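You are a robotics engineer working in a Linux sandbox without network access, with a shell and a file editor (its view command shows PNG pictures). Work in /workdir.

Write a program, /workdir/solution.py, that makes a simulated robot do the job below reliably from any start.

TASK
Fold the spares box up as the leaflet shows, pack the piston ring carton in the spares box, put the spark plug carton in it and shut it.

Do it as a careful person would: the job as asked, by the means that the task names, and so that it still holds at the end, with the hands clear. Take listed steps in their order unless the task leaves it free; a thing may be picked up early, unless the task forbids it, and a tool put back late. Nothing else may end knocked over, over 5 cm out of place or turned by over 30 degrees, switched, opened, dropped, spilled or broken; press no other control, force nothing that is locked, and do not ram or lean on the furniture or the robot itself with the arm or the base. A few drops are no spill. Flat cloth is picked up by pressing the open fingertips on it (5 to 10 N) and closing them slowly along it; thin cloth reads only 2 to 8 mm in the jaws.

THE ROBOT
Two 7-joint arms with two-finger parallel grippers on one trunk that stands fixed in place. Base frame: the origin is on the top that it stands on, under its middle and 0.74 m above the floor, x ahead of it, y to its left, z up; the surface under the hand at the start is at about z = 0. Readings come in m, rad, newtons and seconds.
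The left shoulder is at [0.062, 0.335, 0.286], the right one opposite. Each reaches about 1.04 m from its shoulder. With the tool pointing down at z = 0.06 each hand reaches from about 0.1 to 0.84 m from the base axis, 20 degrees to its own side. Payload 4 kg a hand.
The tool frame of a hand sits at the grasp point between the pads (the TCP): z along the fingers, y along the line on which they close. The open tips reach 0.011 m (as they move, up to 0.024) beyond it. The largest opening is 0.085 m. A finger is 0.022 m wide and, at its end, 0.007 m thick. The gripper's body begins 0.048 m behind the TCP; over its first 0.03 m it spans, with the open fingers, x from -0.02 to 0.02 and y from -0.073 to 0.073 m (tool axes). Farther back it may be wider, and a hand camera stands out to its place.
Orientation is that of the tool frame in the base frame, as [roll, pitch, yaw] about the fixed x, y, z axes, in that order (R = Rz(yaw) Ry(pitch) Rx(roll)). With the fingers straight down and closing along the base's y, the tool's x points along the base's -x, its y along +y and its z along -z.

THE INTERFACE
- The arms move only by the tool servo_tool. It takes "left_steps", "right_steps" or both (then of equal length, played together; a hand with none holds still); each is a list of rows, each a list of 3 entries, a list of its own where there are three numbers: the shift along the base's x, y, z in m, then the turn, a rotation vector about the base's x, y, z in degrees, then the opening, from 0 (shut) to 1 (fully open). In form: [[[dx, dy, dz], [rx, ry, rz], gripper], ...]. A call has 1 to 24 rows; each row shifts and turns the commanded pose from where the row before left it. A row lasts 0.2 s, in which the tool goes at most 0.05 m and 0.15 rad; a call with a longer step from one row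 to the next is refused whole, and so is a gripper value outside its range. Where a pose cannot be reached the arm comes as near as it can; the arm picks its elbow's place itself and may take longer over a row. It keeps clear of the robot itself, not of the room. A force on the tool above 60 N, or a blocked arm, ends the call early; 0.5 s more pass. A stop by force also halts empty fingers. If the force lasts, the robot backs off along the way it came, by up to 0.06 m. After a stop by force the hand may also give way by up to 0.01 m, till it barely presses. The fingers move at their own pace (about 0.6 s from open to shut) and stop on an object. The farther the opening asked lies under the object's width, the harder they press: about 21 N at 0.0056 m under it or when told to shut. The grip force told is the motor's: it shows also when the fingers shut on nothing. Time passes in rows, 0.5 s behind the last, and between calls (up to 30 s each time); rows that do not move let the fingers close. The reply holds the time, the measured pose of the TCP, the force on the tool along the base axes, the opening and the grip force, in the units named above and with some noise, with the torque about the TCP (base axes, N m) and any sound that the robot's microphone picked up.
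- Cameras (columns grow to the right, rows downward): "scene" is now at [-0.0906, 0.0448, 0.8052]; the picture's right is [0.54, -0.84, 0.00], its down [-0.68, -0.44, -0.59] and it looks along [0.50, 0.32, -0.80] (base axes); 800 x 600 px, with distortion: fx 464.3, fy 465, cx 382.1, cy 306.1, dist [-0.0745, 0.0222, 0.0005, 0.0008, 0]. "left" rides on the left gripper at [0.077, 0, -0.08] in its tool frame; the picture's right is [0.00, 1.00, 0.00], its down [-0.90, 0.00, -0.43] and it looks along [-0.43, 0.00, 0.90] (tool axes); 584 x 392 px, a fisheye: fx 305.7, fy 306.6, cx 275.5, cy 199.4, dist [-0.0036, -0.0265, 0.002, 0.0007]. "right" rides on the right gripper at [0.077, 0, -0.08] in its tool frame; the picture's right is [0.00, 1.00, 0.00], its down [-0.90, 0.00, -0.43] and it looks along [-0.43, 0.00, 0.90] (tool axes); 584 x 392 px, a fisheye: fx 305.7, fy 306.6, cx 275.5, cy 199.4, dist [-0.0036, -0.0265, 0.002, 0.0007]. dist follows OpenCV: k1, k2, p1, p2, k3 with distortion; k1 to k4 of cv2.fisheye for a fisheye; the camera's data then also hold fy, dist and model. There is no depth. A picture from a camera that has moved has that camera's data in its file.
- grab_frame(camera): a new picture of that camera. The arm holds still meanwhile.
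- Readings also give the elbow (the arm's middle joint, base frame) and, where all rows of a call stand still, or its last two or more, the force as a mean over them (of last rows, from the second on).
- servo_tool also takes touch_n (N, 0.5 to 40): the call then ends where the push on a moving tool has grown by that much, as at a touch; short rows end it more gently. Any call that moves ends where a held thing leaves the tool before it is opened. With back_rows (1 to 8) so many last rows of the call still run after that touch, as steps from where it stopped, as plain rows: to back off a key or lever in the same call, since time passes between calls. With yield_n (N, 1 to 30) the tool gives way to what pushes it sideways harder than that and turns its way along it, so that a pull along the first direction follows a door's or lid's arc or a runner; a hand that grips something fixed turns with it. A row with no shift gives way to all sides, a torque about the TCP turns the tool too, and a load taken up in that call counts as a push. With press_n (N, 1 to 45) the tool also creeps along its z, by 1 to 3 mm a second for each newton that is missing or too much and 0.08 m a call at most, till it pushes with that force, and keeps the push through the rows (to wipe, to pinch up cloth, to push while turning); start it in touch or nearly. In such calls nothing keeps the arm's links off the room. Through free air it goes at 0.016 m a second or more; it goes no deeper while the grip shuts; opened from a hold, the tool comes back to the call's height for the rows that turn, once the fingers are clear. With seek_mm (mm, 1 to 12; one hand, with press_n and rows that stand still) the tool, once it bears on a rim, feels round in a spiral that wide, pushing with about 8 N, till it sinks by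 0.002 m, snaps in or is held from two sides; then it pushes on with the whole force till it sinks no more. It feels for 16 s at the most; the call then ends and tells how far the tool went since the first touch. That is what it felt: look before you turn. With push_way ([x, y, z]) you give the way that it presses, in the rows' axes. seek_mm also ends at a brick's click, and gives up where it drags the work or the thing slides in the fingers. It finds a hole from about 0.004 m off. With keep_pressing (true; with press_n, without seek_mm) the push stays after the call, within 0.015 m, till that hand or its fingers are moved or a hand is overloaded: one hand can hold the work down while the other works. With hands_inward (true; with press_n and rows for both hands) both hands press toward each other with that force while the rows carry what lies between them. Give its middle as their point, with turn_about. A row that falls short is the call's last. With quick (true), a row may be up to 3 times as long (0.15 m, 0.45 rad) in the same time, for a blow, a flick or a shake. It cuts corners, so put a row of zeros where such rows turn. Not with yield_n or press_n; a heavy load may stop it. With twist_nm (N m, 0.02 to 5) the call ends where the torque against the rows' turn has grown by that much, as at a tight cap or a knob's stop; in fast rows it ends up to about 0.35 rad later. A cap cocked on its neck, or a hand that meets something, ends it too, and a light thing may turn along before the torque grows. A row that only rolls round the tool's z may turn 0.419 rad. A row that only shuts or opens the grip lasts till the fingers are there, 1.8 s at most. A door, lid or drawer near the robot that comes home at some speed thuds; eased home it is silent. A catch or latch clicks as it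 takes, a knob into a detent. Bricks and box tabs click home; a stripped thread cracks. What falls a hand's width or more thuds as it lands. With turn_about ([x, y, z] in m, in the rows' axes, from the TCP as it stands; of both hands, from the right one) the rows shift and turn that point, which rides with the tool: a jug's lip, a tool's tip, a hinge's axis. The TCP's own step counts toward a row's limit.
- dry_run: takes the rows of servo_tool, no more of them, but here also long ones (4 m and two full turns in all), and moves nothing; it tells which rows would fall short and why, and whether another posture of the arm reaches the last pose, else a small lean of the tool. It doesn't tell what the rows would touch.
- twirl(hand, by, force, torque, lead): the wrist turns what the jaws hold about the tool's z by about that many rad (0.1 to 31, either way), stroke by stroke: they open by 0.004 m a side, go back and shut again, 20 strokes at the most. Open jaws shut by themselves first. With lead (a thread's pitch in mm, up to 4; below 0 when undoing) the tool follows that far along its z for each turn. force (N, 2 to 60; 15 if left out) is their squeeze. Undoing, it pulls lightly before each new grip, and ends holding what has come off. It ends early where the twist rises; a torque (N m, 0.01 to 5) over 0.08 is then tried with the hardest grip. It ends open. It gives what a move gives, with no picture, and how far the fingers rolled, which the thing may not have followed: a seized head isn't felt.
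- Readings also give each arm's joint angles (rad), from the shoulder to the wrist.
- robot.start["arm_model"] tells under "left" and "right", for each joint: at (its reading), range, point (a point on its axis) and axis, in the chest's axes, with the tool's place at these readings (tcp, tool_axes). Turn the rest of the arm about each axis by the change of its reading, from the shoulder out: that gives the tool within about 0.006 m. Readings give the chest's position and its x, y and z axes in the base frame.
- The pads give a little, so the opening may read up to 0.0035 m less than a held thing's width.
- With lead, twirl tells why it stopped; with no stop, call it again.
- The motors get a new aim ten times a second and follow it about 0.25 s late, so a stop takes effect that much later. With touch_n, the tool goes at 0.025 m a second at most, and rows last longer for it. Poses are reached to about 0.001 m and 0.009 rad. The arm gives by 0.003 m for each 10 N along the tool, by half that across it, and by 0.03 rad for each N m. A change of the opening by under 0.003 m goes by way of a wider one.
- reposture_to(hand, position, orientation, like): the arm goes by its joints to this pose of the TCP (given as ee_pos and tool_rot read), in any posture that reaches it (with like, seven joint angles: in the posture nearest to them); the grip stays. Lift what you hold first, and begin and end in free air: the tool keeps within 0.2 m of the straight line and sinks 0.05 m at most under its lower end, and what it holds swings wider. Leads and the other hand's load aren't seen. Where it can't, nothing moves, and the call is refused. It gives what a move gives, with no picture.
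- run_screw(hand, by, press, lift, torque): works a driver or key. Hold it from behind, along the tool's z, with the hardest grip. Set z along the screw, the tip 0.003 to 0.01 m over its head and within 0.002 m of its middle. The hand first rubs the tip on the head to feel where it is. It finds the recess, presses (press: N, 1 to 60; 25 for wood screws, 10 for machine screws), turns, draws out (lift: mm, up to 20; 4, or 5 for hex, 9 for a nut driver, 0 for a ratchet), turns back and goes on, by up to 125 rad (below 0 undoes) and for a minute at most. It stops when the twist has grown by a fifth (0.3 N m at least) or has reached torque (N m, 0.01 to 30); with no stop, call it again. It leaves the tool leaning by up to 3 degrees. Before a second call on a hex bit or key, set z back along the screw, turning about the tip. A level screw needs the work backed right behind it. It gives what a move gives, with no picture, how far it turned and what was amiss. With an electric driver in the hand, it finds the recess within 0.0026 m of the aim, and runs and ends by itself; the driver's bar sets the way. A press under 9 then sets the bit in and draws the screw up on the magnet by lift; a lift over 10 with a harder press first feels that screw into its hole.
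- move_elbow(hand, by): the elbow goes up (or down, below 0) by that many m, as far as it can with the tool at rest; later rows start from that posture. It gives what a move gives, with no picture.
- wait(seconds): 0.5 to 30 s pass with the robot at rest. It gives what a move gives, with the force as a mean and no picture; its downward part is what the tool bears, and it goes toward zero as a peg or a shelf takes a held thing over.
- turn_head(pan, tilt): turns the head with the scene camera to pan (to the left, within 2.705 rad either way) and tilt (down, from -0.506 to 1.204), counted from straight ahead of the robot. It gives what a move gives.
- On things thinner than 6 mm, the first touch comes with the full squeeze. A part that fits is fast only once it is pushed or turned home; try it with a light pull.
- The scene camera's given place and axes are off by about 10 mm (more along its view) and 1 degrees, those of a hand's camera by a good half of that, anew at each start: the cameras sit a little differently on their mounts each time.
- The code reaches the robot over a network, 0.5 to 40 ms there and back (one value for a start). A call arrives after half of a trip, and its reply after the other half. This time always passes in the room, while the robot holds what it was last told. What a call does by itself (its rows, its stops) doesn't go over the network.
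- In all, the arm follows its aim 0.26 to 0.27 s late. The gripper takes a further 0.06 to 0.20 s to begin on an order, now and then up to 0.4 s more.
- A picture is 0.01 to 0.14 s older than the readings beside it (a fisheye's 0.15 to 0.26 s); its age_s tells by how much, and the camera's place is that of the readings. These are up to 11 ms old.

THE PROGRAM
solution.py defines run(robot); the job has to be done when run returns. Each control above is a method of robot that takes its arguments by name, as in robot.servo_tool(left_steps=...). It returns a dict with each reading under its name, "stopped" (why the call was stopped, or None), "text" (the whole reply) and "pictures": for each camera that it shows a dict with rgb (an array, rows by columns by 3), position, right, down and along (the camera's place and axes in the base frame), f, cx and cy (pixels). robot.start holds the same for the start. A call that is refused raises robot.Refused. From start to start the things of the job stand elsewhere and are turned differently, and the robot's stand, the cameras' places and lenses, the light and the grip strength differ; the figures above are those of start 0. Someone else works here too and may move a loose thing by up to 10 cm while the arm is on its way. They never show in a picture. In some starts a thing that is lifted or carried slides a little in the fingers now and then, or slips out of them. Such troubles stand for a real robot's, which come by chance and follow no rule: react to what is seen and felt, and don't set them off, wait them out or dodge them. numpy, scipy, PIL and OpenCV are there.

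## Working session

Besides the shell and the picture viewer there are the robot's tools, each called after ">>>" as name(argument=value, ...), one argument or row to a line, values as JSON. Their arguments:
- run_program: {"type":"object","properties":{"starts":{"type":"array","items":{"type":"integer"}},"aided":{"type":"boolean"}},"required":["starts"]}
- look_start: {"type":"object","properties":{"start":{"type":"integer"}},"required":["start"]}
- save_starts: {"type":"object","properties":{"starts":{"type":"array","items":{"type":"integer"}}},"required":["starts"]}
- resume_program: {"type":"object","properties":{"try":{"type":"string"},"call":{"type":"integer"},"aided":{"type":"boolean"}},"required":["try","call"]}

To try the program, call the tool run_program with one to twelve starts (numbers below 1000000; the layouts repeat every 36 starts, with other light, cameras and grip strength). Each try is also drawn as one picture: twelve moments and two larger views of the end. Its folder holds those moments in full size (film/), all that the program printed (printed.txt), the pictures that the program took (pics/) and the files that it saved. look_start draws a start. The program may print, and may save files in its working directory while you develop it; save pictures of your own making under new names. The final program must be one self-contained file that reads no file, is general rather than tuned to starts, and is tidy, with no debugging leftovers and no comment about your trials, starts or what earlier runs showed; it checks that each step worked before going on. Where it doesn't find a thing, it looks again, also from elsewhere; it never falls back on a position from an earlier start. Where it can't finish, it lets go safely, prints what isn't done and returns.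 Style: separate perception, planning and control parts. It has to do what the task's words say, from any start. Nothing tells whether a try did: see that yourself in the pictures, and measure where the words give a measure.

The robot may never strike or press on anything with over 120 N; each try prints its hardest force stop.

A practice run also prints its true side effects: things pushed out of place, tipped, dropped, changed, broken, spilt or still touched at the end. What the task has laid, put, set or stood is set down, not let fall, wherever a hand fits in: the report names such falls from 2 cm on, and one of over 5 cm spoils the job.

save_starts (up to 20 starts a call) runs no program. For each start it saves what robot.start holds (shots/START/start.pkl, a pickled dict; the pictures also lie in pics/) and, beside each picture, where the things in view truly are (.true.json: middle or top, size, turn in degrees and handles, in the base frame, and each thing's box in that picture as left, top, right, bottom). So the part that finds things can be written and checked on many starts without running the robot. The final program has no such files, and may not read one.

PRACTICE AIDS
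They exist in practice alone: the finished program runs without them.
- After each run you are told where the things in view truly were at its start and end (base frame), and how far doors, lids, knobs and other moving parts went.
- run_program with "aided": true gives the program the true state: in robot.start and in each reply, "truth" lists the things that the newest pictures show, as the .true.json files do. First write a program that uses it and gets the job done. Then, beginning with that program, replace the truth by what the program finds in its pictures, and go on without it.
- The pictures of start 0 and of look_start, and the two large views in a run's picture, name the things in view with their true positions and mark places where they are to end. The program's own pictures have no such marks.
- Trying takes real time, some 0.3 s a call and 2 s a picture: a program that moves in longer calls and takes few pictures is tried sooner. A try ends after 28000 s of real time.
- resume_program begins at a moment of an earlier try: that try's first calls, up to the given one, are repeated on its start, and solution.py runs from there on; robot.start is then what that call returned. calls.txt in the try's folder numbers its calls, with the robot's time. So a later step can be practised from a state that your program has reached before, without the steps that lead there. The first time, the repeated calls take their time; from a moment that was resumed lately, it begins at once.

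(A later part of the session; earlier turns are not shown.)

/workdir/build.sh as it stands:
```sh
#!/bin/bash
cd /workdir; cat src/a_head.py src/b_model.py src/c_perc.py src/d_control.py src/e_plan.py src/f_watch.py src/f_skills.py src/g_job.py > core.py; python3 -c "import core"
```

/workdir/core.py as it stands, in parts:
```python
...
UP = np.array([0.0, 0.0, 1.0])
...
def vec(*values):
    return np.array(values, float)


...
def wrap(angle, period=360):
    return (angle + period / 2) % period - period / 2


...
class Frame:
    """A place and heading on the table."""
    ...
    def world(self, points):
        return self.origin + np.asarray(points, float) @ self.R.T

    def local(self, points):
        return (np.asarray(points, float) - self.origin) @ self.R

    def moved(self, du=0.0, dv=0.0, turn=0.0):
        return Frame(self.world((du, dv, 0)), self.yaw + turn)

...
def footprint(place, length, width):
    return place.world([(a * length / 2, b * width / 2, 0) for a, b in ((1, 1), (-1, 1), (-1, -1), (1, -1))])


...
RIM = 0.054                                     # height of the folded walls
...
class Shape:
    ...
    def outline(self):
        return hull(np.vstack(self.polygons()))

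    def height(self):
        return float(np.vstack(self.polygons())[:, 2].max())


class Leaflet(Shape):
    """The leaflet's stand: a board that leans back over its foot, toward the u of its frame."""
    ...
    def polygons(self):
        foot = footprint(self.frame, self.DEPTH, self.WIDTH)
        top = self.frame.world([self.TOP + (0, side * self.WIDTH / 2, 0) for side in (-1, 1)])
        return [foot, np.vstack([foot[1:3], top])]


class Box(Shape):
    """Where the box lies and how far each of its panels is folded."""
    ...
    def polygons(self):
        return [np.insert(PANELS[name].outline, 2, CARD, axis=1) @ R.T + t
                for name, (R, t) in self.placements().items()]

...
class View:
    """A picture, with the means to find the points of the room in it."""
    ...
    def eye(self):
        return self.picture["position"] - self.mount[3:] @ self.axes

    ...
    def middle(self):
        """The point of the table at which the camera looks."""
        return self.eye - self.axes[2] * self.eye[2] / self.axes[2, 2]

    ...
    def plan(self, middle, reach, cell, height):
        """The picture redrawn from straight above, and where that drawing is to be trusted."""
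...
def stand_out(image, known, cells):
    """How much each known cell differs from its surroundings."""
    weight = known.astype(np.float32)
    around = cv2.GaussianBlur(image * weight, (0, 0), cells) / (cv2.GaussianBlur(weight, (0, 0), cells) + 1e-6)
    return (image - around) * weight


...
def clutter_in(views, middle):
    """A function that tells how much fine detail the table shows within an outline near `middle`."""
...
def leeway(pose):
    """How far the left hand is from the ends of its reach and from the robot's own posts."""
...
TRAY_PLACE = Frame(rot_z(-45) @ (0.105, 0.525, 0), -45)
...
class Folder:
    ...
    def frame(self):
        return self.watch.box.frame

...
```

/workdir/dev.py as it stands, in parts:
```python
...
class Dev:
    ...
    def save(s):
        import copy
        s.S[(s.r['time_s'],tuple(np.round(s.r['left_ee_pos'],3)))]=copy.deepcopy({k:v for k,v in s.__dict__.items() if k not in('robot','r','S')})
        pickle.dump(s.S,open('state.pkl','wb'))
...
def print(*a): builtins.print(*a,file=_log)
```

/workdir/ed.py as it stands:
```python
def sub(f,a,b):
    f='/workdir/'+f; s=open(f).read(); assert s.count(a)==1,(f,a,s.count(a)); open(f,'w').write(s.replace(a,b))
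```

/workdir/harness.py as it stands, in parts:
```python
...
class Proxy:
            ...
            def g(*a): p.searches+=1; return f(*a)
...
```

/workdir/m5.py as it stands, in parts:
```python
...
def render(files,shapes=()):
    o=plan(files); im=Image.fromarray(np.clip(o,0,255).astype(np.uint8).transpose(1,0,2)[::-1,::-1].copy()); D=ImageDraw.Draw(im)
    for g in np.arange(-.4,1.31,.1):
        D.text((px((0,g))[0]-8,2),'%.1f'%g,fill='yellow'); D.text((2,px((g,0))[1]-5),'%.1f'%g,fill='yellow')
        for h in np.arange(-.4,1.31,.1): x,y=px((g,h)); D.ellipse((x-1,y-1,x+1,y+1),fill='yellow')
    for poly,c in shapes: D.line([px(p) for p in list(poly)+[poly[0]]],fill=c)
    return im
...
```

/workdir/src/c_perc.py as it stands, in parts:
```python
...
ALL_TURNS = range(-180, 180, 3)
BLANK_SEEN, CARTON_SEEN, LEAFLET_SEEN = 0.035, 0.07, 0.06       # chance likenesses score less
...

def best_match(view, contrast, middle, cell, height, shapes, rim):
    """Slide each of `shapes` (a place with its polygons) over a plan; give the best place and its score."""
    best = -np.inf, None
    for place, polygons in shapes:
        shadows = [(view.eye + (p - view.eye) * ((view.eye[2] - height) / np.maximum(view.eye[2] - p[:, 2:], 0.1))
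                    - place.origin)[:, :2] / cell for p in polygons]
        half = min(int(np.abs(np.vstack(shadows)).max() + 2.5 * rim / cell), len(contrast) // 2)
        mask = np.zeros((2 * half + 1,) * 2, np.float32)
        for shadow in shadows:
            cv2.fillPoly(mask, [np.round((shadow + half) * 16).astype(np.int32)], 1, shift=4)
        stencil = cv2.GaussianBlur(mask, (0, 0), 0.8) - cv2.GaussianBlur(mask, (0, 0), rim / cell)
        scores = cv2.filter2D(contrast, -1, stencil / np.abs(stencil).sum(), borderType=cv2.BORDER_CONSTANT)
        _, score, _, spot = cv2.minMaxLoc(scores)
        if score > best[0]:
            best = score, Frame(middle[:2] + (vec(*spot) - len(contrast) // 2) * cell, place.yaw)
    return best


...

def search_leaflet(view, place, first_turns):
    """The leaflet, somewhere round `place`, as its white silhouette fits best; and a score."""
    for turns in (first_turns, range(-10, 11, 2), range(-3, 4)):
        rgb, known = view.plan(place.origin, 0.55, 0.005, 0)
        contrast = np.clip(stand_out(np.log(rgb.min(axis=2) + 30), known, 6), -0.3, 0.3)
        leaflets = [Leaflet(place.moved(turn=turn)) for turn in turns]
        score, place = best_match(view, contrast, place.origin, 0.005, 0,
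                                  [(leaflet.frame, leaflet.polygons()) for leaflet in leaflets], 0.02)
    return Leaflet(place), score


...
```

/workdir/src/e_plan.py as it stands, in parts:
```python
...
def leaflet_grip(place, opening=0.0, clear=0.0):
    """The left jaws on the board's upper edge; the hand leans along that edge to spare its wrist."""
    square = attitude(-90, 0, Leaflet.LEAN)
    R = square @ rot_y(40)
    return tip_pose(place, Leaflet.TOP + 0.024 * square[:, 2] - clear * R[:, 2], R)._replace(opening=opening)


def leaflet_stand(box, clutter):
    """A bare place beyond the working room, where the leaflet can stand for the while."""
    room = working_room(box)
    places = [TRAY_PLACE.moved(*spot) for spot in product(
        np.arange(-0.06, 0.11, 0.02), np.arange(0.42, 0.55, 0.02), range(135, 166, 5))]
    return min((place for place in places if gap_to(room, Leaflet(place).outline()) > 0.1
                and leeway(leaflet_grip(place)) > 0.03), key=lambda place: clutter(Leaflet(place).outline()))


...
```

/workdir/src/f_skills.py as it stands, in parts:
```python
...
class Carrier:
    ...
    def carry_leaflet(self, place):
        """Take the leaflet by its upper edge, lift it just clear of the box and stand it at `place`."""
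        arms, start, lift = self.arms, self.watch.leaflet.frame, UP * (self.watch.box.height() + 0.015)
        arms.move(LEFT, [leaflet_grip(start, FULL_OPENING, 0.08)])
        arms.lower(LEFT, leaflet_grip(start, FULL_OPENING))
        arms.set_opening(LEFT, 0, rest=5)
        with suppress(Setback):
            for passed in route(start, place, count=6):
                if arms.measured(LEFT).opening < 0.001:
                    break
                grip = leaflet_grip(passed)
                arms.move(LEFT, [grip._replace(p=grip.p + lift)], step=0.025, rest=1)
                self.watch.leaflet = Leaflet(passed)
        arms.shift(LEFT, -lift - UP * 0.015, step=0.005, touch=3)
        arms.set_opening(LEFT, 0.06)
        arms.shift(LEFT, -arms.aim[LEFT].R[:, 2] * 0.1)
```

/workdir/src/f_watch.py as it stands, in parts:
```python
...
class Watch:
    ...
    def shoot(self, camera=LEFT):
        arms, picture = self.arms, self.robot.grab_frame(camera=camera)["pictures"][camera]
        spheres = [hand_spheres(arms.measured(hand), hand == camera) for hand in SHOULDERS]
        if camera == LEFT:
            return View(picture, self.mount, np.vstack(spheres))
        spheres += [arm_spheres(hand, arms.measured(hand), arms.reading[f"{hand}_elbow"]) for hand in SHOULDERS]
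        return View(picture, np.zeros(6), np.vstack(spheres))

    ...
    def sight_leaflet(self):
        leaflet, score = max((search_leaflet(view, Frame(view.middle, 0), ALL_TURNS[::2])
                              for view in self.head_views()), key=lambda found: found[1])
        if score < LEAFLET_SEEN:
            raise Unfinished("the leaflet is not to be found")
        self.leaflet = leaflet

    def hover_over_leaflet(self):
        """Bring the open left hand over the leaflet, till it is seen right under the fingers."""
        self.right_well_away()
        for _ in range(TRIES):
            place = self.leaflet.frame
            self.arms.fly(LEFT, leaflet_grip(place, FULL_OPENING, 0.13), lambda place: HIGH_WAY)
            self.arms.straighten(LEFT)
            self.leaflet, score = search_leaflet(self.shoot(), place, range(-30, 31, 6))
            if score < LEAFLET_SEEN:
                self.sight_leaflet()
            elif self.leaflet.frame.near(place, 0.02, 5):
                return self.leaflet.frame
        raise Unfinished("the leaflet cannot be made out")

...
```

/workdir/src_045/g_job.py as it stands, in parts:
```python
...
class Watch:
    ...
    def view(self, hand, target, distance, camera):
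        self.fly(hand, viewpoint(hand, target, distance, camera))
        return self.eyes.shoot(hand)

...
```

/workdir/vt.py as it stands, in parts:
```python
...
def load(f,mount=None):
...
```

```bash
cd /workdir && cut -c1-230 runs/064_start4/log.txt; echo; cut -c1-230 runs/064_start76/log.txt; tail -12 runs/064_start40/log.txt | cut -c1-250
```

```text
1 0s find_blank/head_views v001_scene.pkl
2 0s sight_leaflet/head_views v002_scene.pkl box(7,-2,-1d)
  LEAFLET 0.150 [0.354 0.033] -11 ([0.351, 0.041, 0.133], -11.0, 0)
3 3s sight_leaflet/head_views box(7,-2,-1d) 
4 0s sight_leaflet/head_views v004_scene.pkl box(7,-2,-1d)
  LEAFLET 0.090 [0.354 0.016] 169 ([0.351, 0.041, 0.133], -11.0, 0)
5 4s sight_leaflet/head_views box(7,-2,-1d) 
6 0s sight_leaflet/head_views v006_scene.pkl box(7,-2,-1d)
  LEAFLET 0.150 [0.353 0.035] -11 ([0.351, 0.041, 0.133], -11.0, 0)
7 7s sight_leaflet/head_views box(7,-2,-1d) 
8 0s sight_leaflet/head_views v008_scene.pkl box(7,-2,-1d)
  LEAFLET 0.045 [0.49  0.183] -83 ([0.351, 0.041, 0.133], -11.0, 0)
9 9s sight_leaflet/head_views box(7,-2,-1d) 
10 0s sight_leaflet/head_views v010_scene.pkl box(7,-2,-1d)
  LEAFLET 0.106 [0.354 0.034] 169 ([0.351, 0.041, 0.133], -11.0, 0)
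11 15s right_well_away/fly r(-230,-435,319) w16 box(7,-2,-1d) 
12 17s right_well_away/fly r(-181,-453,319) box(7,-2,-1d) 
13 19s right_well_away/straighten -0.08 0.34 -0.01 1.32 0.00 1.48 0.07 like -0.06 0.34 0.00 1.33 0.00 1.48 0.06 off 0.2 box(7,-2,-1d) 
14 24s hover_over_leaflet/fly l(285,-410,339) w85 box(7,-2,-1d) 
15 0s set_leaflet_aside/hover_over_leaflet v015_left.pkl box(7,-2,-1d)
  LEAFLET 0.104 [0.359 0.043] -10 ([0.351, 0.041, 0.133], -11.0, 0)
16 29s fly/fly l(720,-655,269) box(7,-2,-1d) 
17 0s find_blank/set_leaflet_aside v017_left.pkl box(7,-2,-1d)
18 34s fly/fly l(784,-598,270) box(7,-2,-1d) 
19 36s fly/fly l(787,-595,269) box(7,-2,-1d) 
20 38s set_leaflet_aside/straighten -0.38 0.70 0.13 0.90 -0.09 1.33 -1.70 like -0.43 0.69 0.00 0.92 0.00 1.53 -1.75 off 0.4 box(7,-2,-1d) 
21 0s find_blank/set_leaflet_aside v021_left.pkl box(7,-2,-1d)
22 44s hover_over_leaflet/fly l(425,-456,331) w62 box(7,-2,-1d) 
23 46s hover_over_leaflet/fly l(298,-411,340) w85 box(7,-2,-1d) 
24 48s hover_over_leaflet/straighten -0.16 0.71 -0.46 1.10 -0.46 1.78 1.28 like 0.06 0.66 0.00 1.12 0.00 1.36 1.28 off 0.5 box(7,-2,-1d) 
25 0s move_leaflet/hover_over_leaflet v025_left.pkl box(7,-2,-1d)
  LEAFLET 0.111 [0.354 0.038] -10 ([0.351, 0.041, 0.133], -11.0, 0)
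26 49s move_leaflet/carry_leaflet l(266,-381,304) w85 box(7,-2,-1d) 
27 53s carry_leaflet/lower l(220,-343,253) w85 box(7,-2,-1d) 
28 56s carry_leaflet/set_opening l(213,-337,244) w3 box(7,-2,-1d) 
29 57s move_leaflet/carry_leaflet l(213,-338,262) F(1,-0,-2) w3 box(7,-2,-1d) 
   moved box leaflet [0.353 0.04  0.133] [0.356 0.041 0.149] -100.0 tilt 1
30 59s move_leaflet/carry_leaflet l(344,-443,262) F(0,-0,-3) w3 box(7,-2,-1d) 
   moved box leaflet [0.356 0.041 0.149] [0.461 0.154 0.15 ] -76.0 tilt 1
31 61s move_leaflet/carry_leaflet l(475,-545,261) F(-1,0,-2) w3 box(7,-2,-1d) 
   moved box leaflet [0.461 0.154 0.15 ] [0.571 0.269 0.148] -50.0 tilt 1
32 63s move_leaflet/carry_leaflet l(600,-638,263) F(0,-0,-3) w3 box(7,-2,-1d) 
   moved box leaflet [0.571 0.269 0.148] [0.678 0.382 0.15 ] -25.0 tilt 1
33 65s move_leaflet/carry_leaflet l(717,-730,262) F(-0,0,-2) w3 box(7,-2,-1d) 
   moved box leaflet [0.678 0.382 0.15 ] [0.778 0.493 0.15 ] -2.0 tilt 4
34 68s move_leaflet/carry_leaflet l(829,-822,261) w3 box(7,-2,-1d) 
   moved box leaflet [0.778 0.493 0.15 ] [0.886 0.604 0.151] 21.0 tilt 5
35 70s carry_leaflet/shift l(829,-823,244) F(-1,1,0) w3 box(7,-2,-1d) stopped in row 6 (left hand): the force on the tool changed by as much as was asked; the commanded pose now lies on the row's line, as far along as the tool got
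   moved box leaflet [0.886 0.604 0.151] [0.898 0.607 0.133] 24.0 tilt 0
36 72s carry_leaflet/set_opening l(829,-819,248) w60 box(7,-2,-1d) 
37 74s carry_leaflet/shift l(839,-744,316) w60 box(7,-2,-1d) 
38 75s hover_over_leaflet/fly l(839,-715,341) w85 box(7,-2,-1d) 
39 0s move_leaflet/hover_over_leaflet v039_left.pkl box(7,-2,-1d)
  LEAFLET 0.046 [1.053 0.488] 115 ([0.897, 0.607, 0.133], 114.0, 0)
40 0s sight_leaflet/head_views v040_scene.pkl box(7,-2,-1d)
  LEAFLET 0.052 [ 0.614 -0.231] 124 ([0.897, 0.607, 0.133], 114.0, 0)
41 78s sight_leaflet/head_views box(7,-2,-1d) 
42 0s sight_leaflet/head_views v042_scene.pkl box(7,-2,-1d)
  LEAFLET 0.153 [0.905 0.6  ] 114 ([0.897, 0.607, 0.133], 114.0, 0)
43 80s sight_leaflet/head_views box(7,-2,-1d) 
44 0s sight_leaflet/head_views v044_scene.pkl box(7,-2,-1d)
  LEAFLET 0.065 [ 0.584 -0.389] -148 ([0.897, 0.607, 0.133], 114.0, 0)
45 82s sight_leaflet/head_views box(7,-2,-1d) 
46 0s sight_leaflet/head_views v046_scene.pkl box(7,-2,-1d)
  LEAFLET 0.044 [-0.382  0.971] -96 ([0.897, 0.607, 0.133], 114.0, 0)
47 85s sight_leaflet/head_views box(7,-2,-1d) 
48 0s sight_leaflet/head_views v048_scene.pkl box(7,-2,-1d)
  LEAFLET 0.052 [ 0.612 -0.229] 123 ([0.897, 0.607, 0.133], 114.0, 0)
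49 87s hover_over_leaflet/fly l(831,-723,340) w85 box(7,-2,-1d) 
50 0s move_leaflet/hover_over_leaflet v050_left.pkl box(7,-2,-1d)
  LEAFLET 0.061 [1.06  0.505] 115 ([0.897, 0.607, 0.133], 114.0, 0)
51 90s hover_over_leaflet/fly l(734,-875,339) w85 box(7,-2,-1d) 
52 0s move_leaflet/hover_over_leaflet v052_left.pkl box(7,-2,-1d)
  LEAFLET 0.040 [1.1  0.77] 113 ([0.897, 0.607, 0.133], 114.0, 0)
53 0s sight_leaflet/head_views v053_scene.pkl box(7,-2,-1d)
  LEAFLET 0.052 [ 0.612 -0.229] 123 ([0.897, 0.607, 0.133], 114.0, 0)
54 92s sight_leaflet/head_views box(7,-2,-1d) 
55 0s sight_leaflet/head_views v055_scene.pkl box(7,-2,-1d)
  LEAFLET 0.038 [0.758 0.658] -157 ([0.897, 0.607, 0.133], 114.0, 0)
56 94s sight_leaflet/head_views box(7,-2,-1d) 
57 0s sight_leaflet/head_views v057_scene.pkl box(7,-2,-1d)
  LEAFLET 0.064 [ 0.586 -0.39 ] -148 ([0.897, 0.607, 0.133], 114.0, 0)
58 96s sight_leaflet/head_views box(7,-2,-1d) 
59 0s sight_leaflet/head_views v059_scene.pkl box(7,-2,-1d)
  LEAFLET 0.043 [0.285 0.786] -45 ([0.897, 0.607, 0.133], 114.0, 0)
60 99s sight_leaflet/head_views box(7,-2,-1d) 
61 0s sight_leaflet/head_views v061_scene.pkl box(7,-2,-1d)
  LEAFLET 0.052 [ 0.613 -0.229] 123 ([0.897, 0.607, 0.133], 114.0, 0)
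62 105s hover_over_leaflet/fly l(359,-742,337) w85 box(7,-2,-1d) 
63 107s hover_over_leaflet/fly l(265,-707,337) w85 box(7,-2,-1d) left hand out of reach, approached as far as the arm can: row 7 (row 7: joint 4 at its end (1 is at the shoulder); short by 0.018 m and 0.07 rad)
  SETBACK the left hand was stopped or fell short
FAILED finding the blank over_leaflet().near(place, 0.025, 8):
       ~~~~~~~~~~~~~~~~~~~~~~~~~~~~~^^
  File "/workdir/core.py", line 1214, in hover_over_leaflet
    self.arms.fly(LEFT, leaflet_grip(place, FULL_OPENING, 0.13), lambda place: HIGH_WAY)
    ~~~~~~~~~~~~~^^^^^^^^^^^^^^^^^^^^^^^^^^^^^^^^^^^^^^^^^^^^^^^^^^^^^^^^^^^^^^^^^^^^^^^
  File "/workdir/core.py", line 826, in fly
    self.move(hand, [raised(passing, clearance) for passing in across] + [pose], rest=2)
    ~~~~~~~~~^^^^^^^^^^^^^^^^^^^^^^^^^^^^^^^^^^^^^^^^^^^^^^^^^^^^^^^^^^^^^^^^^^^^^^^^^^^
  File "/workdir/core.py", line 797, in move
    raise Setback(f"the {hand} hand was stopped or fell short")
core.Setback: the left hand was stopped or fell short

== finding the blank 95s 

1 0s find_blank/head_views v001_scene.pkl
2 0s sight_leaflet/head_views v002_scene.pkl box(-20,-2,-1d)
  LEAFLET 0.136 [0.36  0.065] -11 ([0.351, 0.041, 0.133], -11.0, 0)
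3 3s sight_leaflet/head_views box(-20,-2,-1d) 
4 0s sight_leaflet/head_views v004_scene.pkl box(-20,-2,-1d)
  LEAFLET 0.092 [0.338 0.034] 170 ([0.351, 0.041, 0.133], -11.0, 0)
5 5s sight_leaflet/head_views box(-20,-2,-1d) 
6 0s sight_leaflet/head_views v006_scene.pkl box(-20,-2,-1d)
  LEAFLET 0.134 [0.357 0.065] -11 ([0.351, 0.041, 0.133], -11.0, 0)
7 7s sight_leaflet/head_views box(-20,-2,-1d) 
8 0s sight_leaflet/head_views v008_scene.pkl box(-20,-2,-1d)
  LEAFLET 0.052 [0.459 0.197] -82 ([0.351, 0.041, 0.133], -11.0, 0)
9 10s sight_leaflet/head_views box(-20,-2,-1d) 
10 0s sight_leaflet/head_views v010_scene.pkl box(-20,-2,-1d)
  LEAFLET 0.106 [0.368 0.06 ] 169 ([0.351, 0.041, 0.133], -11.0, 0)
11 15s right_well_away/fly r(-279,-423,321) w24 box(-20,-2,-1d) 
12 18s right_well_away/fly r(-210,-455,320) box(-20,-2,-1d) 
13 20s right_well_away/straighten -0.10 0.35 -0.04 1.32 0.02 1.48 0.07 like -0.06 0.34 0.00 1.33 0.00 1.48 0.06 off 0.4 box(-20,-2,-1d) 
14 24s hover_over_leaflet/fly l(292,-415,340) w85 box(-20,-2,-1d) 
15 0s set_leaflet_aside/hover_over_leaflet v015_left.pkl box(-20,-2,-1d)
  LEAFLET 0.101 [0.345 0.035] -12 ([0.351, 0.041, 0.133], -11.0, 0)
16 26s hover_over_leaflet/fly l(259,-400,339) w85 box(-20,-2,-1d) 
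17 0s set_leaflet_aside/hover_over_leaflet v017_left.pkl box(-20,-2,-1d)
  LEAFLET 0.112 [0.35  0.035] -11 ([0.351, 0.041, 0.133], -11.0, 0)
18 31s fly/fly l(693,-656,265) box(-20,-2,-1d) 
19 0s find_blank/set_leaflet_aside v019_left.pkl box(-20,-2,-1d)
20 36s fly/fly l(757,-600,268) box(-20,-2,-1d) 
21 38s fly/fly l(760,-598,269) box(-20,-2,-1d) 
22 40s set_leaflet_aside/straighten -0.38 0.70 0.12 0.90 -0.09 1.33 -1.70 like -0.43 0.69 0.00 0.92 0.00 1.53 -1.75 off 0.3 box(-20,-2,-1d) 
23 0s find_blank/set_leaflet_aside v023_left.pkl box(-20,-2,-1d)
24 46s hover_over_leaflet/fly l(389,-452,330) w63 box(-20,-2,-1d) 
25 48s hover_over_leaflet/fly l(262,-404,339) w85 box(-20,-2,-1d) 
26 50s hover_over_leaflet/straighten -0.14 0.70 -0.45 1.11 -0.46 1.77 1.29 like 0.09 0.66 0.00 1.13 0.00 1.35 1.28 off 0.1 box(-20,-2,-1d) 
27 0s move_leaflet/hover_over_leaflet v027_left.pkl box(-20,-2,-1d)
  LEAFLET 0.100 [0.345 0.03 ] -11 ([0.351, 0.041, 0.133], -11.0, 0)
28 52s move_leaflet/carry_leaflet l(227,-374,306) w85 box(-20,-2,-1d) 
29 56s carry_leaflet/lower l(183,-334,253) w85 box(-20,-2,-1d) 
30 58s carry_leaflet/set_opening l(176,-328,244) w3 box(-20,-2,-1d) 
31 59s move_leaflet/carry_leaflet l(175,-329,262) F(-0,1,-2) w3 box(-20,-2,-1d) 
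   moved box leaflet [0.349 0.041 0.134] [0.349 0.041 0.152] -101.0 tilt 1
32 61s move_leaflet/carry_leaflet l(307,-434,262) F(0,0,-3) w3 box(-20,-2,-1d) 
   moved box leaflet [0.349 0.041 0.152] [0.45  0.155 0.152] -77.0 tilt 1
33 63s move_leaflet/carry_leaflet l(436,-534,262) F(-1,-0,-2) w3 box(-20,-2,-1d) 
   moved box leaflet [0.45  0.155 0.152] [0.553 0.266 0.152] -53.0 tilt 1
34 65s move_leaflet/carry_leaflet l(560,-629,262) F(0,-0,-2) w3 box(-20,-2,-1d) 
   moved box leaflet [0.553 0.266 0.152] [0.658 0.375 0.152] -28.0 tilt 1
35 67s move_leaflet/carry_leaflet l(678,-720,263) F(0,1,-3) w3 box(-20,-2,-1d) 
   moved box leaflet [0.658 0.375 0.152] [0.765 0.483 0.153] -4.0 tilt 0
36 70s move_leaflet/carry_leaflet l(789,-810,263) F(-1,-1,-2) w3 box(-20,-2,-1d) 
   moved box leaflet [0.765 0.483 0.153] [0.857 0.586 0.156] 15.0 tilt 6
37 71s carry_leaflet/shift l(788,-810,262) F(-2,1,-1) w3 box(-20,-2,-1d) stopped in row 3 (left hand): the force on the tool changed by as much as was asked; the commanded pose now lies on the row's line, as far along as the tool 
38 74s carry_leaflet/set_opening l(789,-806,265) w60 box(-20,-2,-1d) 
   moved box leaflet [0.857 0.586 0.155] [0.849 0.584 0.133] 15.0 tilt 0
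39 76s carry_leaflet/shift l(803,-734,330) w60 box(-20,-2,-1d) 
40 77s hover_over_leaflet/fly l(809,-707,338) w85 box(-20,-2,-1d) 
41 0s move_leaflet/hover_over_leaflet v041_left.pkl box(-20,-2,-1d)
  LEAFLET 0.089 [1.039 0.634] 104 ([0.849, 0.584, 0.133], 105.0, 0)
42 80s hover_over_leaflet/fly l(834,-786,337) w85 box(-20,-2,-1d) left hand out of reach, approached as far as the arm can: row 4 (row 4: joint 4 at its end (1 is at the shoulder); short by 0.019 m and 0.017 rad)
  SETBACK the left hand was stopped or fell short
FAILED finding the blank over_leaflet().near(place, 0.025, 8):
       ~~~~~~~~~~~~~~~~~~~~~~~~~~~~~^^
  File "/workdir/core.py", line 1214, in hover_over_leaflet
    self.arms.fly(LEFT, leaflet_grip(place, FULL_OPENING, 0.13), lambda place: HIGH_WAY)
    ~~~~~~~~~~~~~^^^^^^^^^^^^^^^^^^^^^^^^^^^^^^^^^^^^^^^^^^^^^^^^^^^^^^^^^^^^^^^^^^^^^^^
  File "/workdir/core.py", line 826, in fly
    self.move(hand, [raised(passing, clearance) for passing in across] + [pose], rest=2)
    ~~~~~~~~~^^^^^^^^^^^^^^^^^^^^^^^^^^^^^^^^^^^^^^^^^^^^^^^^^^^^^^^^^^^^^^^^^^^^^^^^^^^
  File "/workdir/core.py", line 797, in move
    raise Setback(f"the {hand} hand was stopped or fell short")
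core.Setback: the left hand was stopped or fell short

== finding the blank 66s 
       ~~~~~~~~~~~~~~~~~~~~~~~~~~~~~^^
  File "/workdir/core.py", line 1214, in hover_over_leaflet
    self.arms.fly(LEFT, leaflet_grip(place, FULL_OPENING, 0.13), lambda place: HIGH_WAY)
    ~~~~~~~~~~~~~^^^^^^^^^^^^^^^^^^^^^^^^^^^^^^^^^^^^^^^^^^^^^^^^^^^^^^^^^^^^^^^^^^^^^^^
  File "/workdir/core.py", line 826, in fly
    self.move(hand, [raised(passing, clearance) for passing in across] + [pose], rest=2)
    ~~~~~~~~~^^^^^^^^^^^^^^^^^^^^^^^^^^^^^^^^^^^^^^^^^^^^^^^^^^^^^^^^^^^^^^^^^^^^^^^^^^^
  File "/workdir/core.py", line 797, in move
    raise Setback(f"the {hand} hand was stopped or fell short")
core.Setback: the left hand was stopped or fell short

== finding the blank 83s 
```

```bash
cd /workdir && cat vt.py; cat > t22.py <<'E'
from vt import *
import m5
from PIL import Image
ims=[]
for f in ['runs/064_start4/v017_left.pkl','runs/064_start4/v021_left.pkl','runs/064_start4/v039_left.pkl','runs/064_start4/v025_left.pkl']:
    d=pickle.load(open(f,'rb')); ims.append(d['pic']['rgb'])
Image.fromarray(np.vstack([np.hstack(ims[:2]),np.hstack(ims[2:])])).save('v/a.png')
S=[(Leaflet(Frame((.897,.607),114)).outline(),'red'),(Leaflet(Frame((.849,.584),105)).outline(),'magenta'),(Box(TRAY_PLACE).outline(),'cyan')]
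m5.render(['runs/064_start4/v017_left.pkl','runs/064_start4/v021_left.pkl','runs/064_start4/v008_scene.pkl','runs/064_start4/v002_scene.pkl'],S).save('v/m.png')
E
python3 t22.py
```

```text
"offline vision test helpers"
import pickle,glob,time,sys,numpy as np,cv2
from PIL import Image
from core import *
from harness import SHORT
np.set_printoptions(precision=1,suppress=True,linewidth=200)
def hand_pose(pic,opening=0.0):
    A=np.array([pic[k] for k in('right','down','along')],float); B=np.array([[0,1,0],[-.902,0,-.431],[-.431,0,.902]])
    R=A.T@B; return Pose(np.array(pic['position'])-R@(0.077,0,-0.08),R,opening)
def load(f,mount=None):
    d=pickle.load(open(f,'rb')); d['f']=f
    op=0.085 if 'confirm_carton' in d['stack'] else 0.034 if 'swing_back_wall' in d['stack'] else 0.0
    sp=d['spheres'] if 'spheres' in d else hand_spheres(hand_pose(d['pic'],op),True)
    d['view']=View(d['pic'],np.zeros(6) if mount is None else mount,sp)
    o,y,a=d['truth']; T=d['T']; far='spares box lid flap' if abs(a['back wall'])<1 and abs(a['lid'])<1 else None
    if far in T:
        y2=azimuth_of(o-vec(*T[far]['pivot'][:2],0))
        if abs(wrap(y2-y))<0.8: y=y2
    d['box']=Box(Frame(o,y),a); return d
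def err(b,t):
    e=t.frame.local(b.frame.origin)*1000; return np.r_[e[:2],wrap(b.frame.yaw-t.frame.yaw)]
def draw(view,box,s=2):
    im=cv2.resize(view.picture['rgb'],None,fx=s,fy=s,interpolation=cv2.INTER_CUBIC); o=Outline(view,box); b=o.backing()
    for p,n,k in zip(o.pixels,o.normals,b):
        c=(0,255,0) if k>.6 else (255,255,0) if k>.25 else (255,0,0); q=(p+.5)*s-.5
        cv2.circle(im,tuple(np.round(q*16).astype(int)),24,c,-1,cv2.LINE_AA,4)
    return Image.fromarray(im)
def load2(f):
    d=pickle.load(open(f,'rb')); d['view']=View(d['pic'],d['mount'],d['spheres']); o,y,a=d['truth']; d['box']=Box(Frame(o,y),a); o,y,a=d['belief']; d['bel']=Box(Frame(o,y),a); return d
def pics(pat,stack,stage=None):
    for f in sorted(glob.glob(f'runs/{pat}/v*_left.pkl')):
        d=load2(f)
        if stack in d['stack'] and (stage is None or stage in d['stage']): d['f']=f; yield d
```

View /workdir/v/a.png

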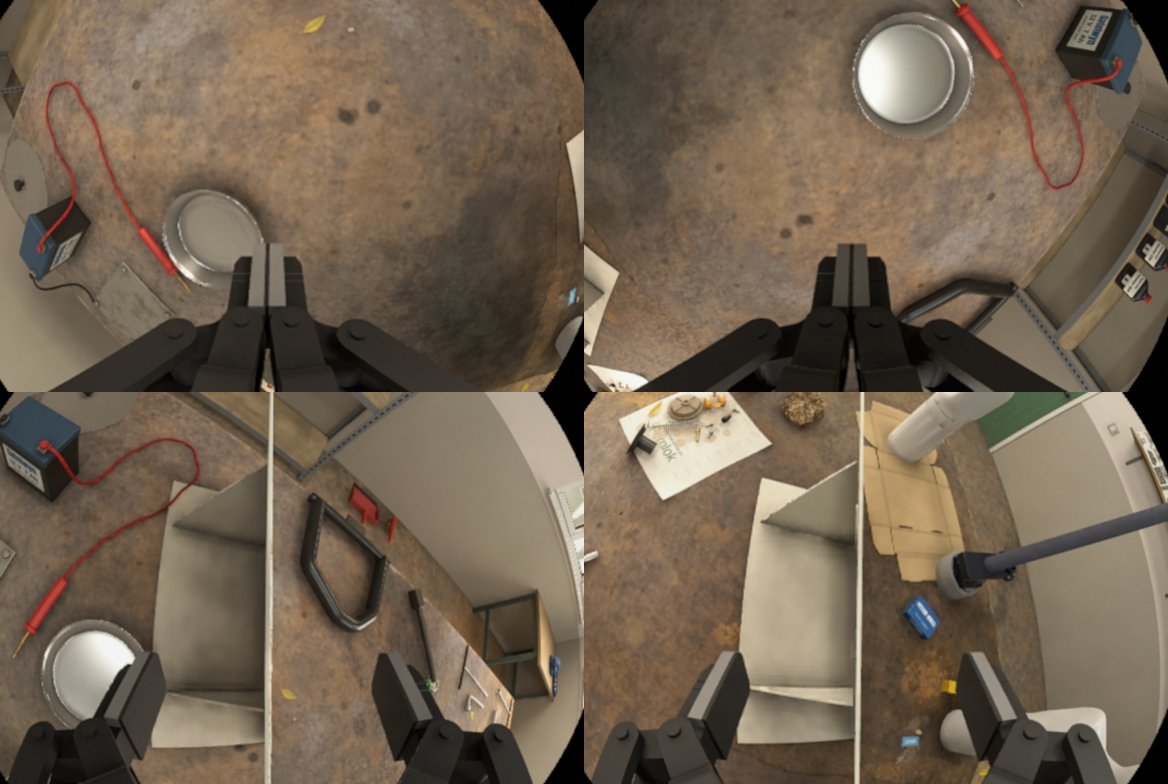

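View /workdir/v/m.png

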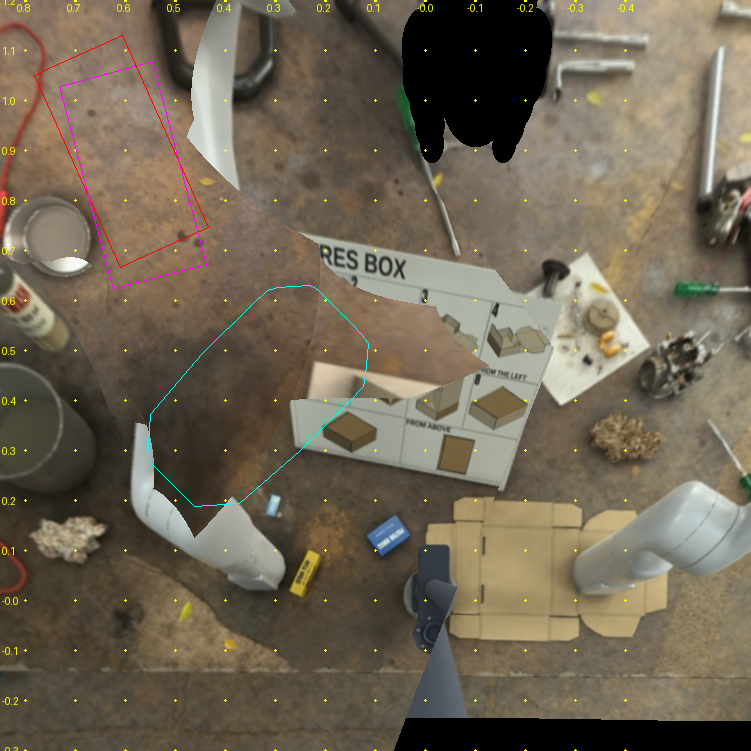

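```bash
cd /workdir && cat > t23.py <<'E'
from vt import *
import core
def win(view, place, first_turns, reach):
    for turns in (first_turns, range(-10, 11, 2), range(-3, 4)):
        rgb, known = view.plan(place.origin, 0.55, 0.005, 0)
        contrast = np.clip(stand_out(np.log(rgb.min(axis=2) + 30), known, 6), -0.3, 0.3)
        best=-9,None
        for turn in turns:
            l=Leaflet(place.moved(turn=turn)); cell=.005; rim=.02; height=0; middle=place.origin
            shadows = [(view.eye + (p - view.eye) * ((view.eye[2] - height) / np.maximum(view.eye[2] - p[:, 2:], 0.1)) - l.frame.origin)[:, :2] / cell for p in l.polygons()]
            half = min(int(np.abs(np.vstack(shadows)).max() + 2.5 * rim / cell), len(contrast) // 2)
            mask = np.zeros((2 * half + 1,) * 2, np.float32)
            for shadow in shadows: cv2.fillPoly(mask, [np.round((shadow + half) * 16).astype(np.int32)], 1, shift=4)
            stencil = cv2.GaussianBlur(mask, (0, 0), 0.8) - cv2.GaussianBlur(mask, (0, 0), rim / cell)
            sc = cv2.filter2D(contrast, -1, stencil / np.abs(stencil).sum(), borderType=cv2.BORDER_CONSTANT)
            n=int(reach/cell); c=len(sc)//2
            _, score, _, spot = cv2.minMaxLoc(sc[c-n:c+n+1,c-n:c+n+1])
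            if score>best[0]: best=score,Frame(middle[:2]+(vec(*spot)-n)*cell,l.frame.yaw)
        score,place=best; reach=.02
    return place,score
for f in sorted(glob.glob('runs/064_*/v*_left.pkl')):
    d=pickle.load(open(f,'rb'))
    if 'hover_over_leaflet' not in d['stack']: continue
    t=d['T']['box leaflet']; T=Frame(t['centre'],t['yaw']+90); v=View(d['pic'],np.zeros(6),d['spheres'])
    p,s=win(v,T.moved(.02,-.02,4),range(-12,13,6),.05)
    print(f,np.round(T.origin[:2],2).tolist(),'%.3f'%s,T.local(p.origin)*1000,round(wrap(p.yaw-T.yaw)))
vs=[View(d['pic'],np.zeros(6),d['spheres']) for d in (pickle.load(open(f'runs/064_start4/v0{k}_left.pkl','rb')) for k in (17,21))]
cl=clutter_in(vs,TRAY_PLACE.world((0,.48,0)))
im=np.array([[cl(footprint(Frame((x,y),0),.03,.03)) for y in np.arange(.86,.3,-.03)] for x in np.arange(1.1,.5,-.03)])
print((im*100).astype(int))
E
python3 t23.py
```

```text
runs/064_start4/v015_left.pkl [0.35, 0.04] 0.103 [5.4 2.6 0. ] 1
runs/064_start4/v025_left.pkl [0.35, 0.04] 0.099 [0.5 1.7 0. ] 1
runs/064_start4/v039_left.pkl [0.9, 0.61] 0.068 [ 5.8 -2.7  0. ] 1
runs/064_start4/v050_left.pkl [0.9, 0.61] 0.107 [7.8 1.8 0. ] 0
runs/064_start4/v052_left.pkl [0.9, 0.61] 0.074 [ 5.8 -2.7  0. ] -1
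runs/064_start40/v016_left.pkl [0.35, 0.04] 0.120 [ -5.5 -19.9   0. ] -1
runs/064_start40/v019_left.pkl [0.35, 0.04] 0.095 [-10.4 -20.8   0. ] 0
runs/064_start40/v029_left.pkl [0.35, 0.04] 0.128 [ -5.5 -19.9   0. ] 0
runs/064_start40/v043_left.pkl [0.85, 0.58] 0.061 [-10.3 -17.1   0. ] 1
runs/064_start40/v045_left.pkl [0.85, 0.58] 0.026 [  0.7 -14.8   0. ] -1
runs/064_start76/v015_left.pkl [0.35, 0.04] 0.106 [ -7.4 -10.    0. ] -1
runs/064_start76/v017_left.pkl [0.35, 0.04] 0.106 [ -1.5 -14.    0. ] 0
runs/064_start76/v027_left.pkl [0.35, 0.04] 0.102 [-2.5 -9.1  0. ] -1
runs/064_start76/v041_left.pkl [0.85, 0.58] 0.088 [-6.4 -2.6  0. ] 0
[[  5   4   5  18   9   2   3   3   2   3   4   9  13 100 100 100 100 100 100]
 [  5   3   3   8   9   3   3   3   2   2   4   6  13 100 100 100 100 100 100]
 [  4   3   3   7   6   2   4   2   2   3   3   5  14 100 100 100 100 100 100]
 [  4   3   2   7   4   3   2   2   4   2   5   4   7 100 100 100 100 100 100]
 [  3   2   6   6   3   3   4   3   4   2   2   4   6 100 100 100 100 100 100]
 [  2   3   7   5   2   2   4   4   5   3   3   3   7 100 100 100 100 100 100]
 [  5   6   6   4   2   2   3   3   4   3   2   4   5 100 100 100 100 100 100]
 [  4   6   6   4   4   3   3   4   4   3   3   3   2 100 100 100 100 100 100]
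 [  4   8   4   2   2   3   3   4   3   2   3   2   2   3 100 100 100 100 100]
 [  6  11   3   5   5   3   3   4   3   2   3   3   4   5  16 100 100 100 100]
 [ 15  20   7   9  11   8   8   4   3   3   3   3   4   6   6  14 100 100 100]
 [ 14  21  10   7   3   7  13   5   3   3   3   3   3   6   5   4   6  21 100]
 [ 27  22  11   3   0   0  14  16   2   3   5   5  10  14   3   2   3   5   5]
 [ 35  32  14   3   0   1  16  16   4   2   3   3  18  18  12   4   2   2   3]
 [100 100 100  11  14  22  22  12   3   3   4   4   3   3   4   3   3   3   3]
 [100 100 100 100  19  22  19  10   2   2   3   2   2   2   2   2   3   2   3]
 [100 100 100 100 100   5   5   6   3   2   5   2   2   2   3   3   3   2   3]
 [100 100 100 100 100  33   4   5   4   2   2   2   4   4   3   4   3   6   4]
 [100 100 100 100 100 100   6   3   3   4   4   3   3   2   3   4   4   6   3]
 [100 100 100 100 100 100 100   3   2   3   5   3   5   4   5   3   2   4   3]
 [100 100 100 100 100 100 100   5   4   2   4   6   3   3   3   2   3   3   3]]
```

```bash
cd /workdir && python3 - <<'E'
from ed import sub
sub('src/c_perc.py','''def best_match(view, contrast, middle, cell, height, shapes, rim):
    """Slide each of `shapes` (a place with its polygons) over a plan; give the best place and its score."""
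    best = -np.inf, None
''','''def best_match(view, contrast, middle, cell, height, shapes, rim, reach=np.inf):
    """Slide each of `shapes` (a place with its polygons) over a plan; give the best score and its place."""
    best = -np.inf, None
    within = np.uint8(np.hypot(*np.indices(contrast.shape) - len(contrast) // 2) * cell < reach)
''')
sub('src/c_perc.py','cv2.minMaxLoc(scores)','cv2.minMaxLoc(scores, within)')
sub('src/c_perc.py','''def search_leaflet(view, place, first_turns):
    """The leaflet, somewhere round `place`, as its white silhouette fits best; and a score."""
    for turns in (first_turns, range(-10, 11, 2), range(-3, 4)):
''','''def search_leaflet(view, place, first_reach, first_turns):
    """The leaflet, somewhere round `place`, as its white silhouette fits best; and a score."""
    for reach, turns in ((first_reach, first_turns), (0.03, range(-10, 11, 2)), (0.02, range(-3, 4))):
''')
sub('src/c_perc.py','for leaflet in leaflets], 0.02)','for leaflet in leaflets], 0.02, reach)')
sub('src/f_watch.py','search_leaflet(view, Frame(view.middle, 0), ALL_TURNS[::2])','search_leaflet(view, Frame(view.middle, 0), 0.7, ALL_TURNS[::2])')
sub('src/f_watch.py','''search_leaflet(self.shoot(), place, range(-30, 31, 6))
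            if score < LEAFLET_SEEN:
''','''search_leaflet(self.shoot(), place, 0.06, range(-18, 19, 6))
            if score < LEAFLET_SEEN / 2:
''')
sub('src/e_plan.py','''        np.arange(-0.06, 0.11, 0.02), np.arange(0.42, 0.55, 0.02), range(135, 166, 5))]''','''        np.arange(0.03, 0.14, 0.02), np.arange(0.46, 0.55, 0.02), (160, 165, 170))]''')
sub('src/f_skills.py','UP * (self.watch.box.height() + 0.015)','UP * (RIM + 0.015)')
E
./build.sh; cat > t24.py <<'E'
from vt import *
for r,ks in(('4',(17,21)),('40',None),('76',(19,23))):
    fs=[f for f in sorted(glob.glob(f'runs/064_start{r}/v*_left.pkl')) if pickle.load(open(f,'rb'))['stack'][-1]=='set_leaflet_aside']
    vs=[View(d['pic'],np.zeros(6),d['spheres']) for d in (pickle.load(open(f,'rb')) for f in fs)]
    cl=clutter_in(vs,TRAY_PLACE.world((0,.48,0))); b=Box(Frame((.061,-.174),89))
    s=leaflet_stand(b,cl); g=leaflet_grip(s)
    print(len(vs),np.round(s.origin,3).tolist(),s.yaw,cl(Leaflet(s).outline()),leeway(g),leeway(g._replace(p=g.p+UP*.07)),leeway(leaflet_grip(s,.085,.13)))
E
python3 t24.py
```

```text
2 [0.905, 0.601, 0.0] 115.0 0.05262074992060661 0.041903414558371654 0.02039517056264506 0.08482326286393005
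2 [0.891, 0.587, 0.0] 115.0 0.052606403827667236 0.060491219671506946 0.03840466311481261 0.10272188802258231
2 [0.919, 0.587, 0.0] 115.0 0.06276228278875351 0.03656100592104239 0.015213499306522937 0.08144857680112283
```

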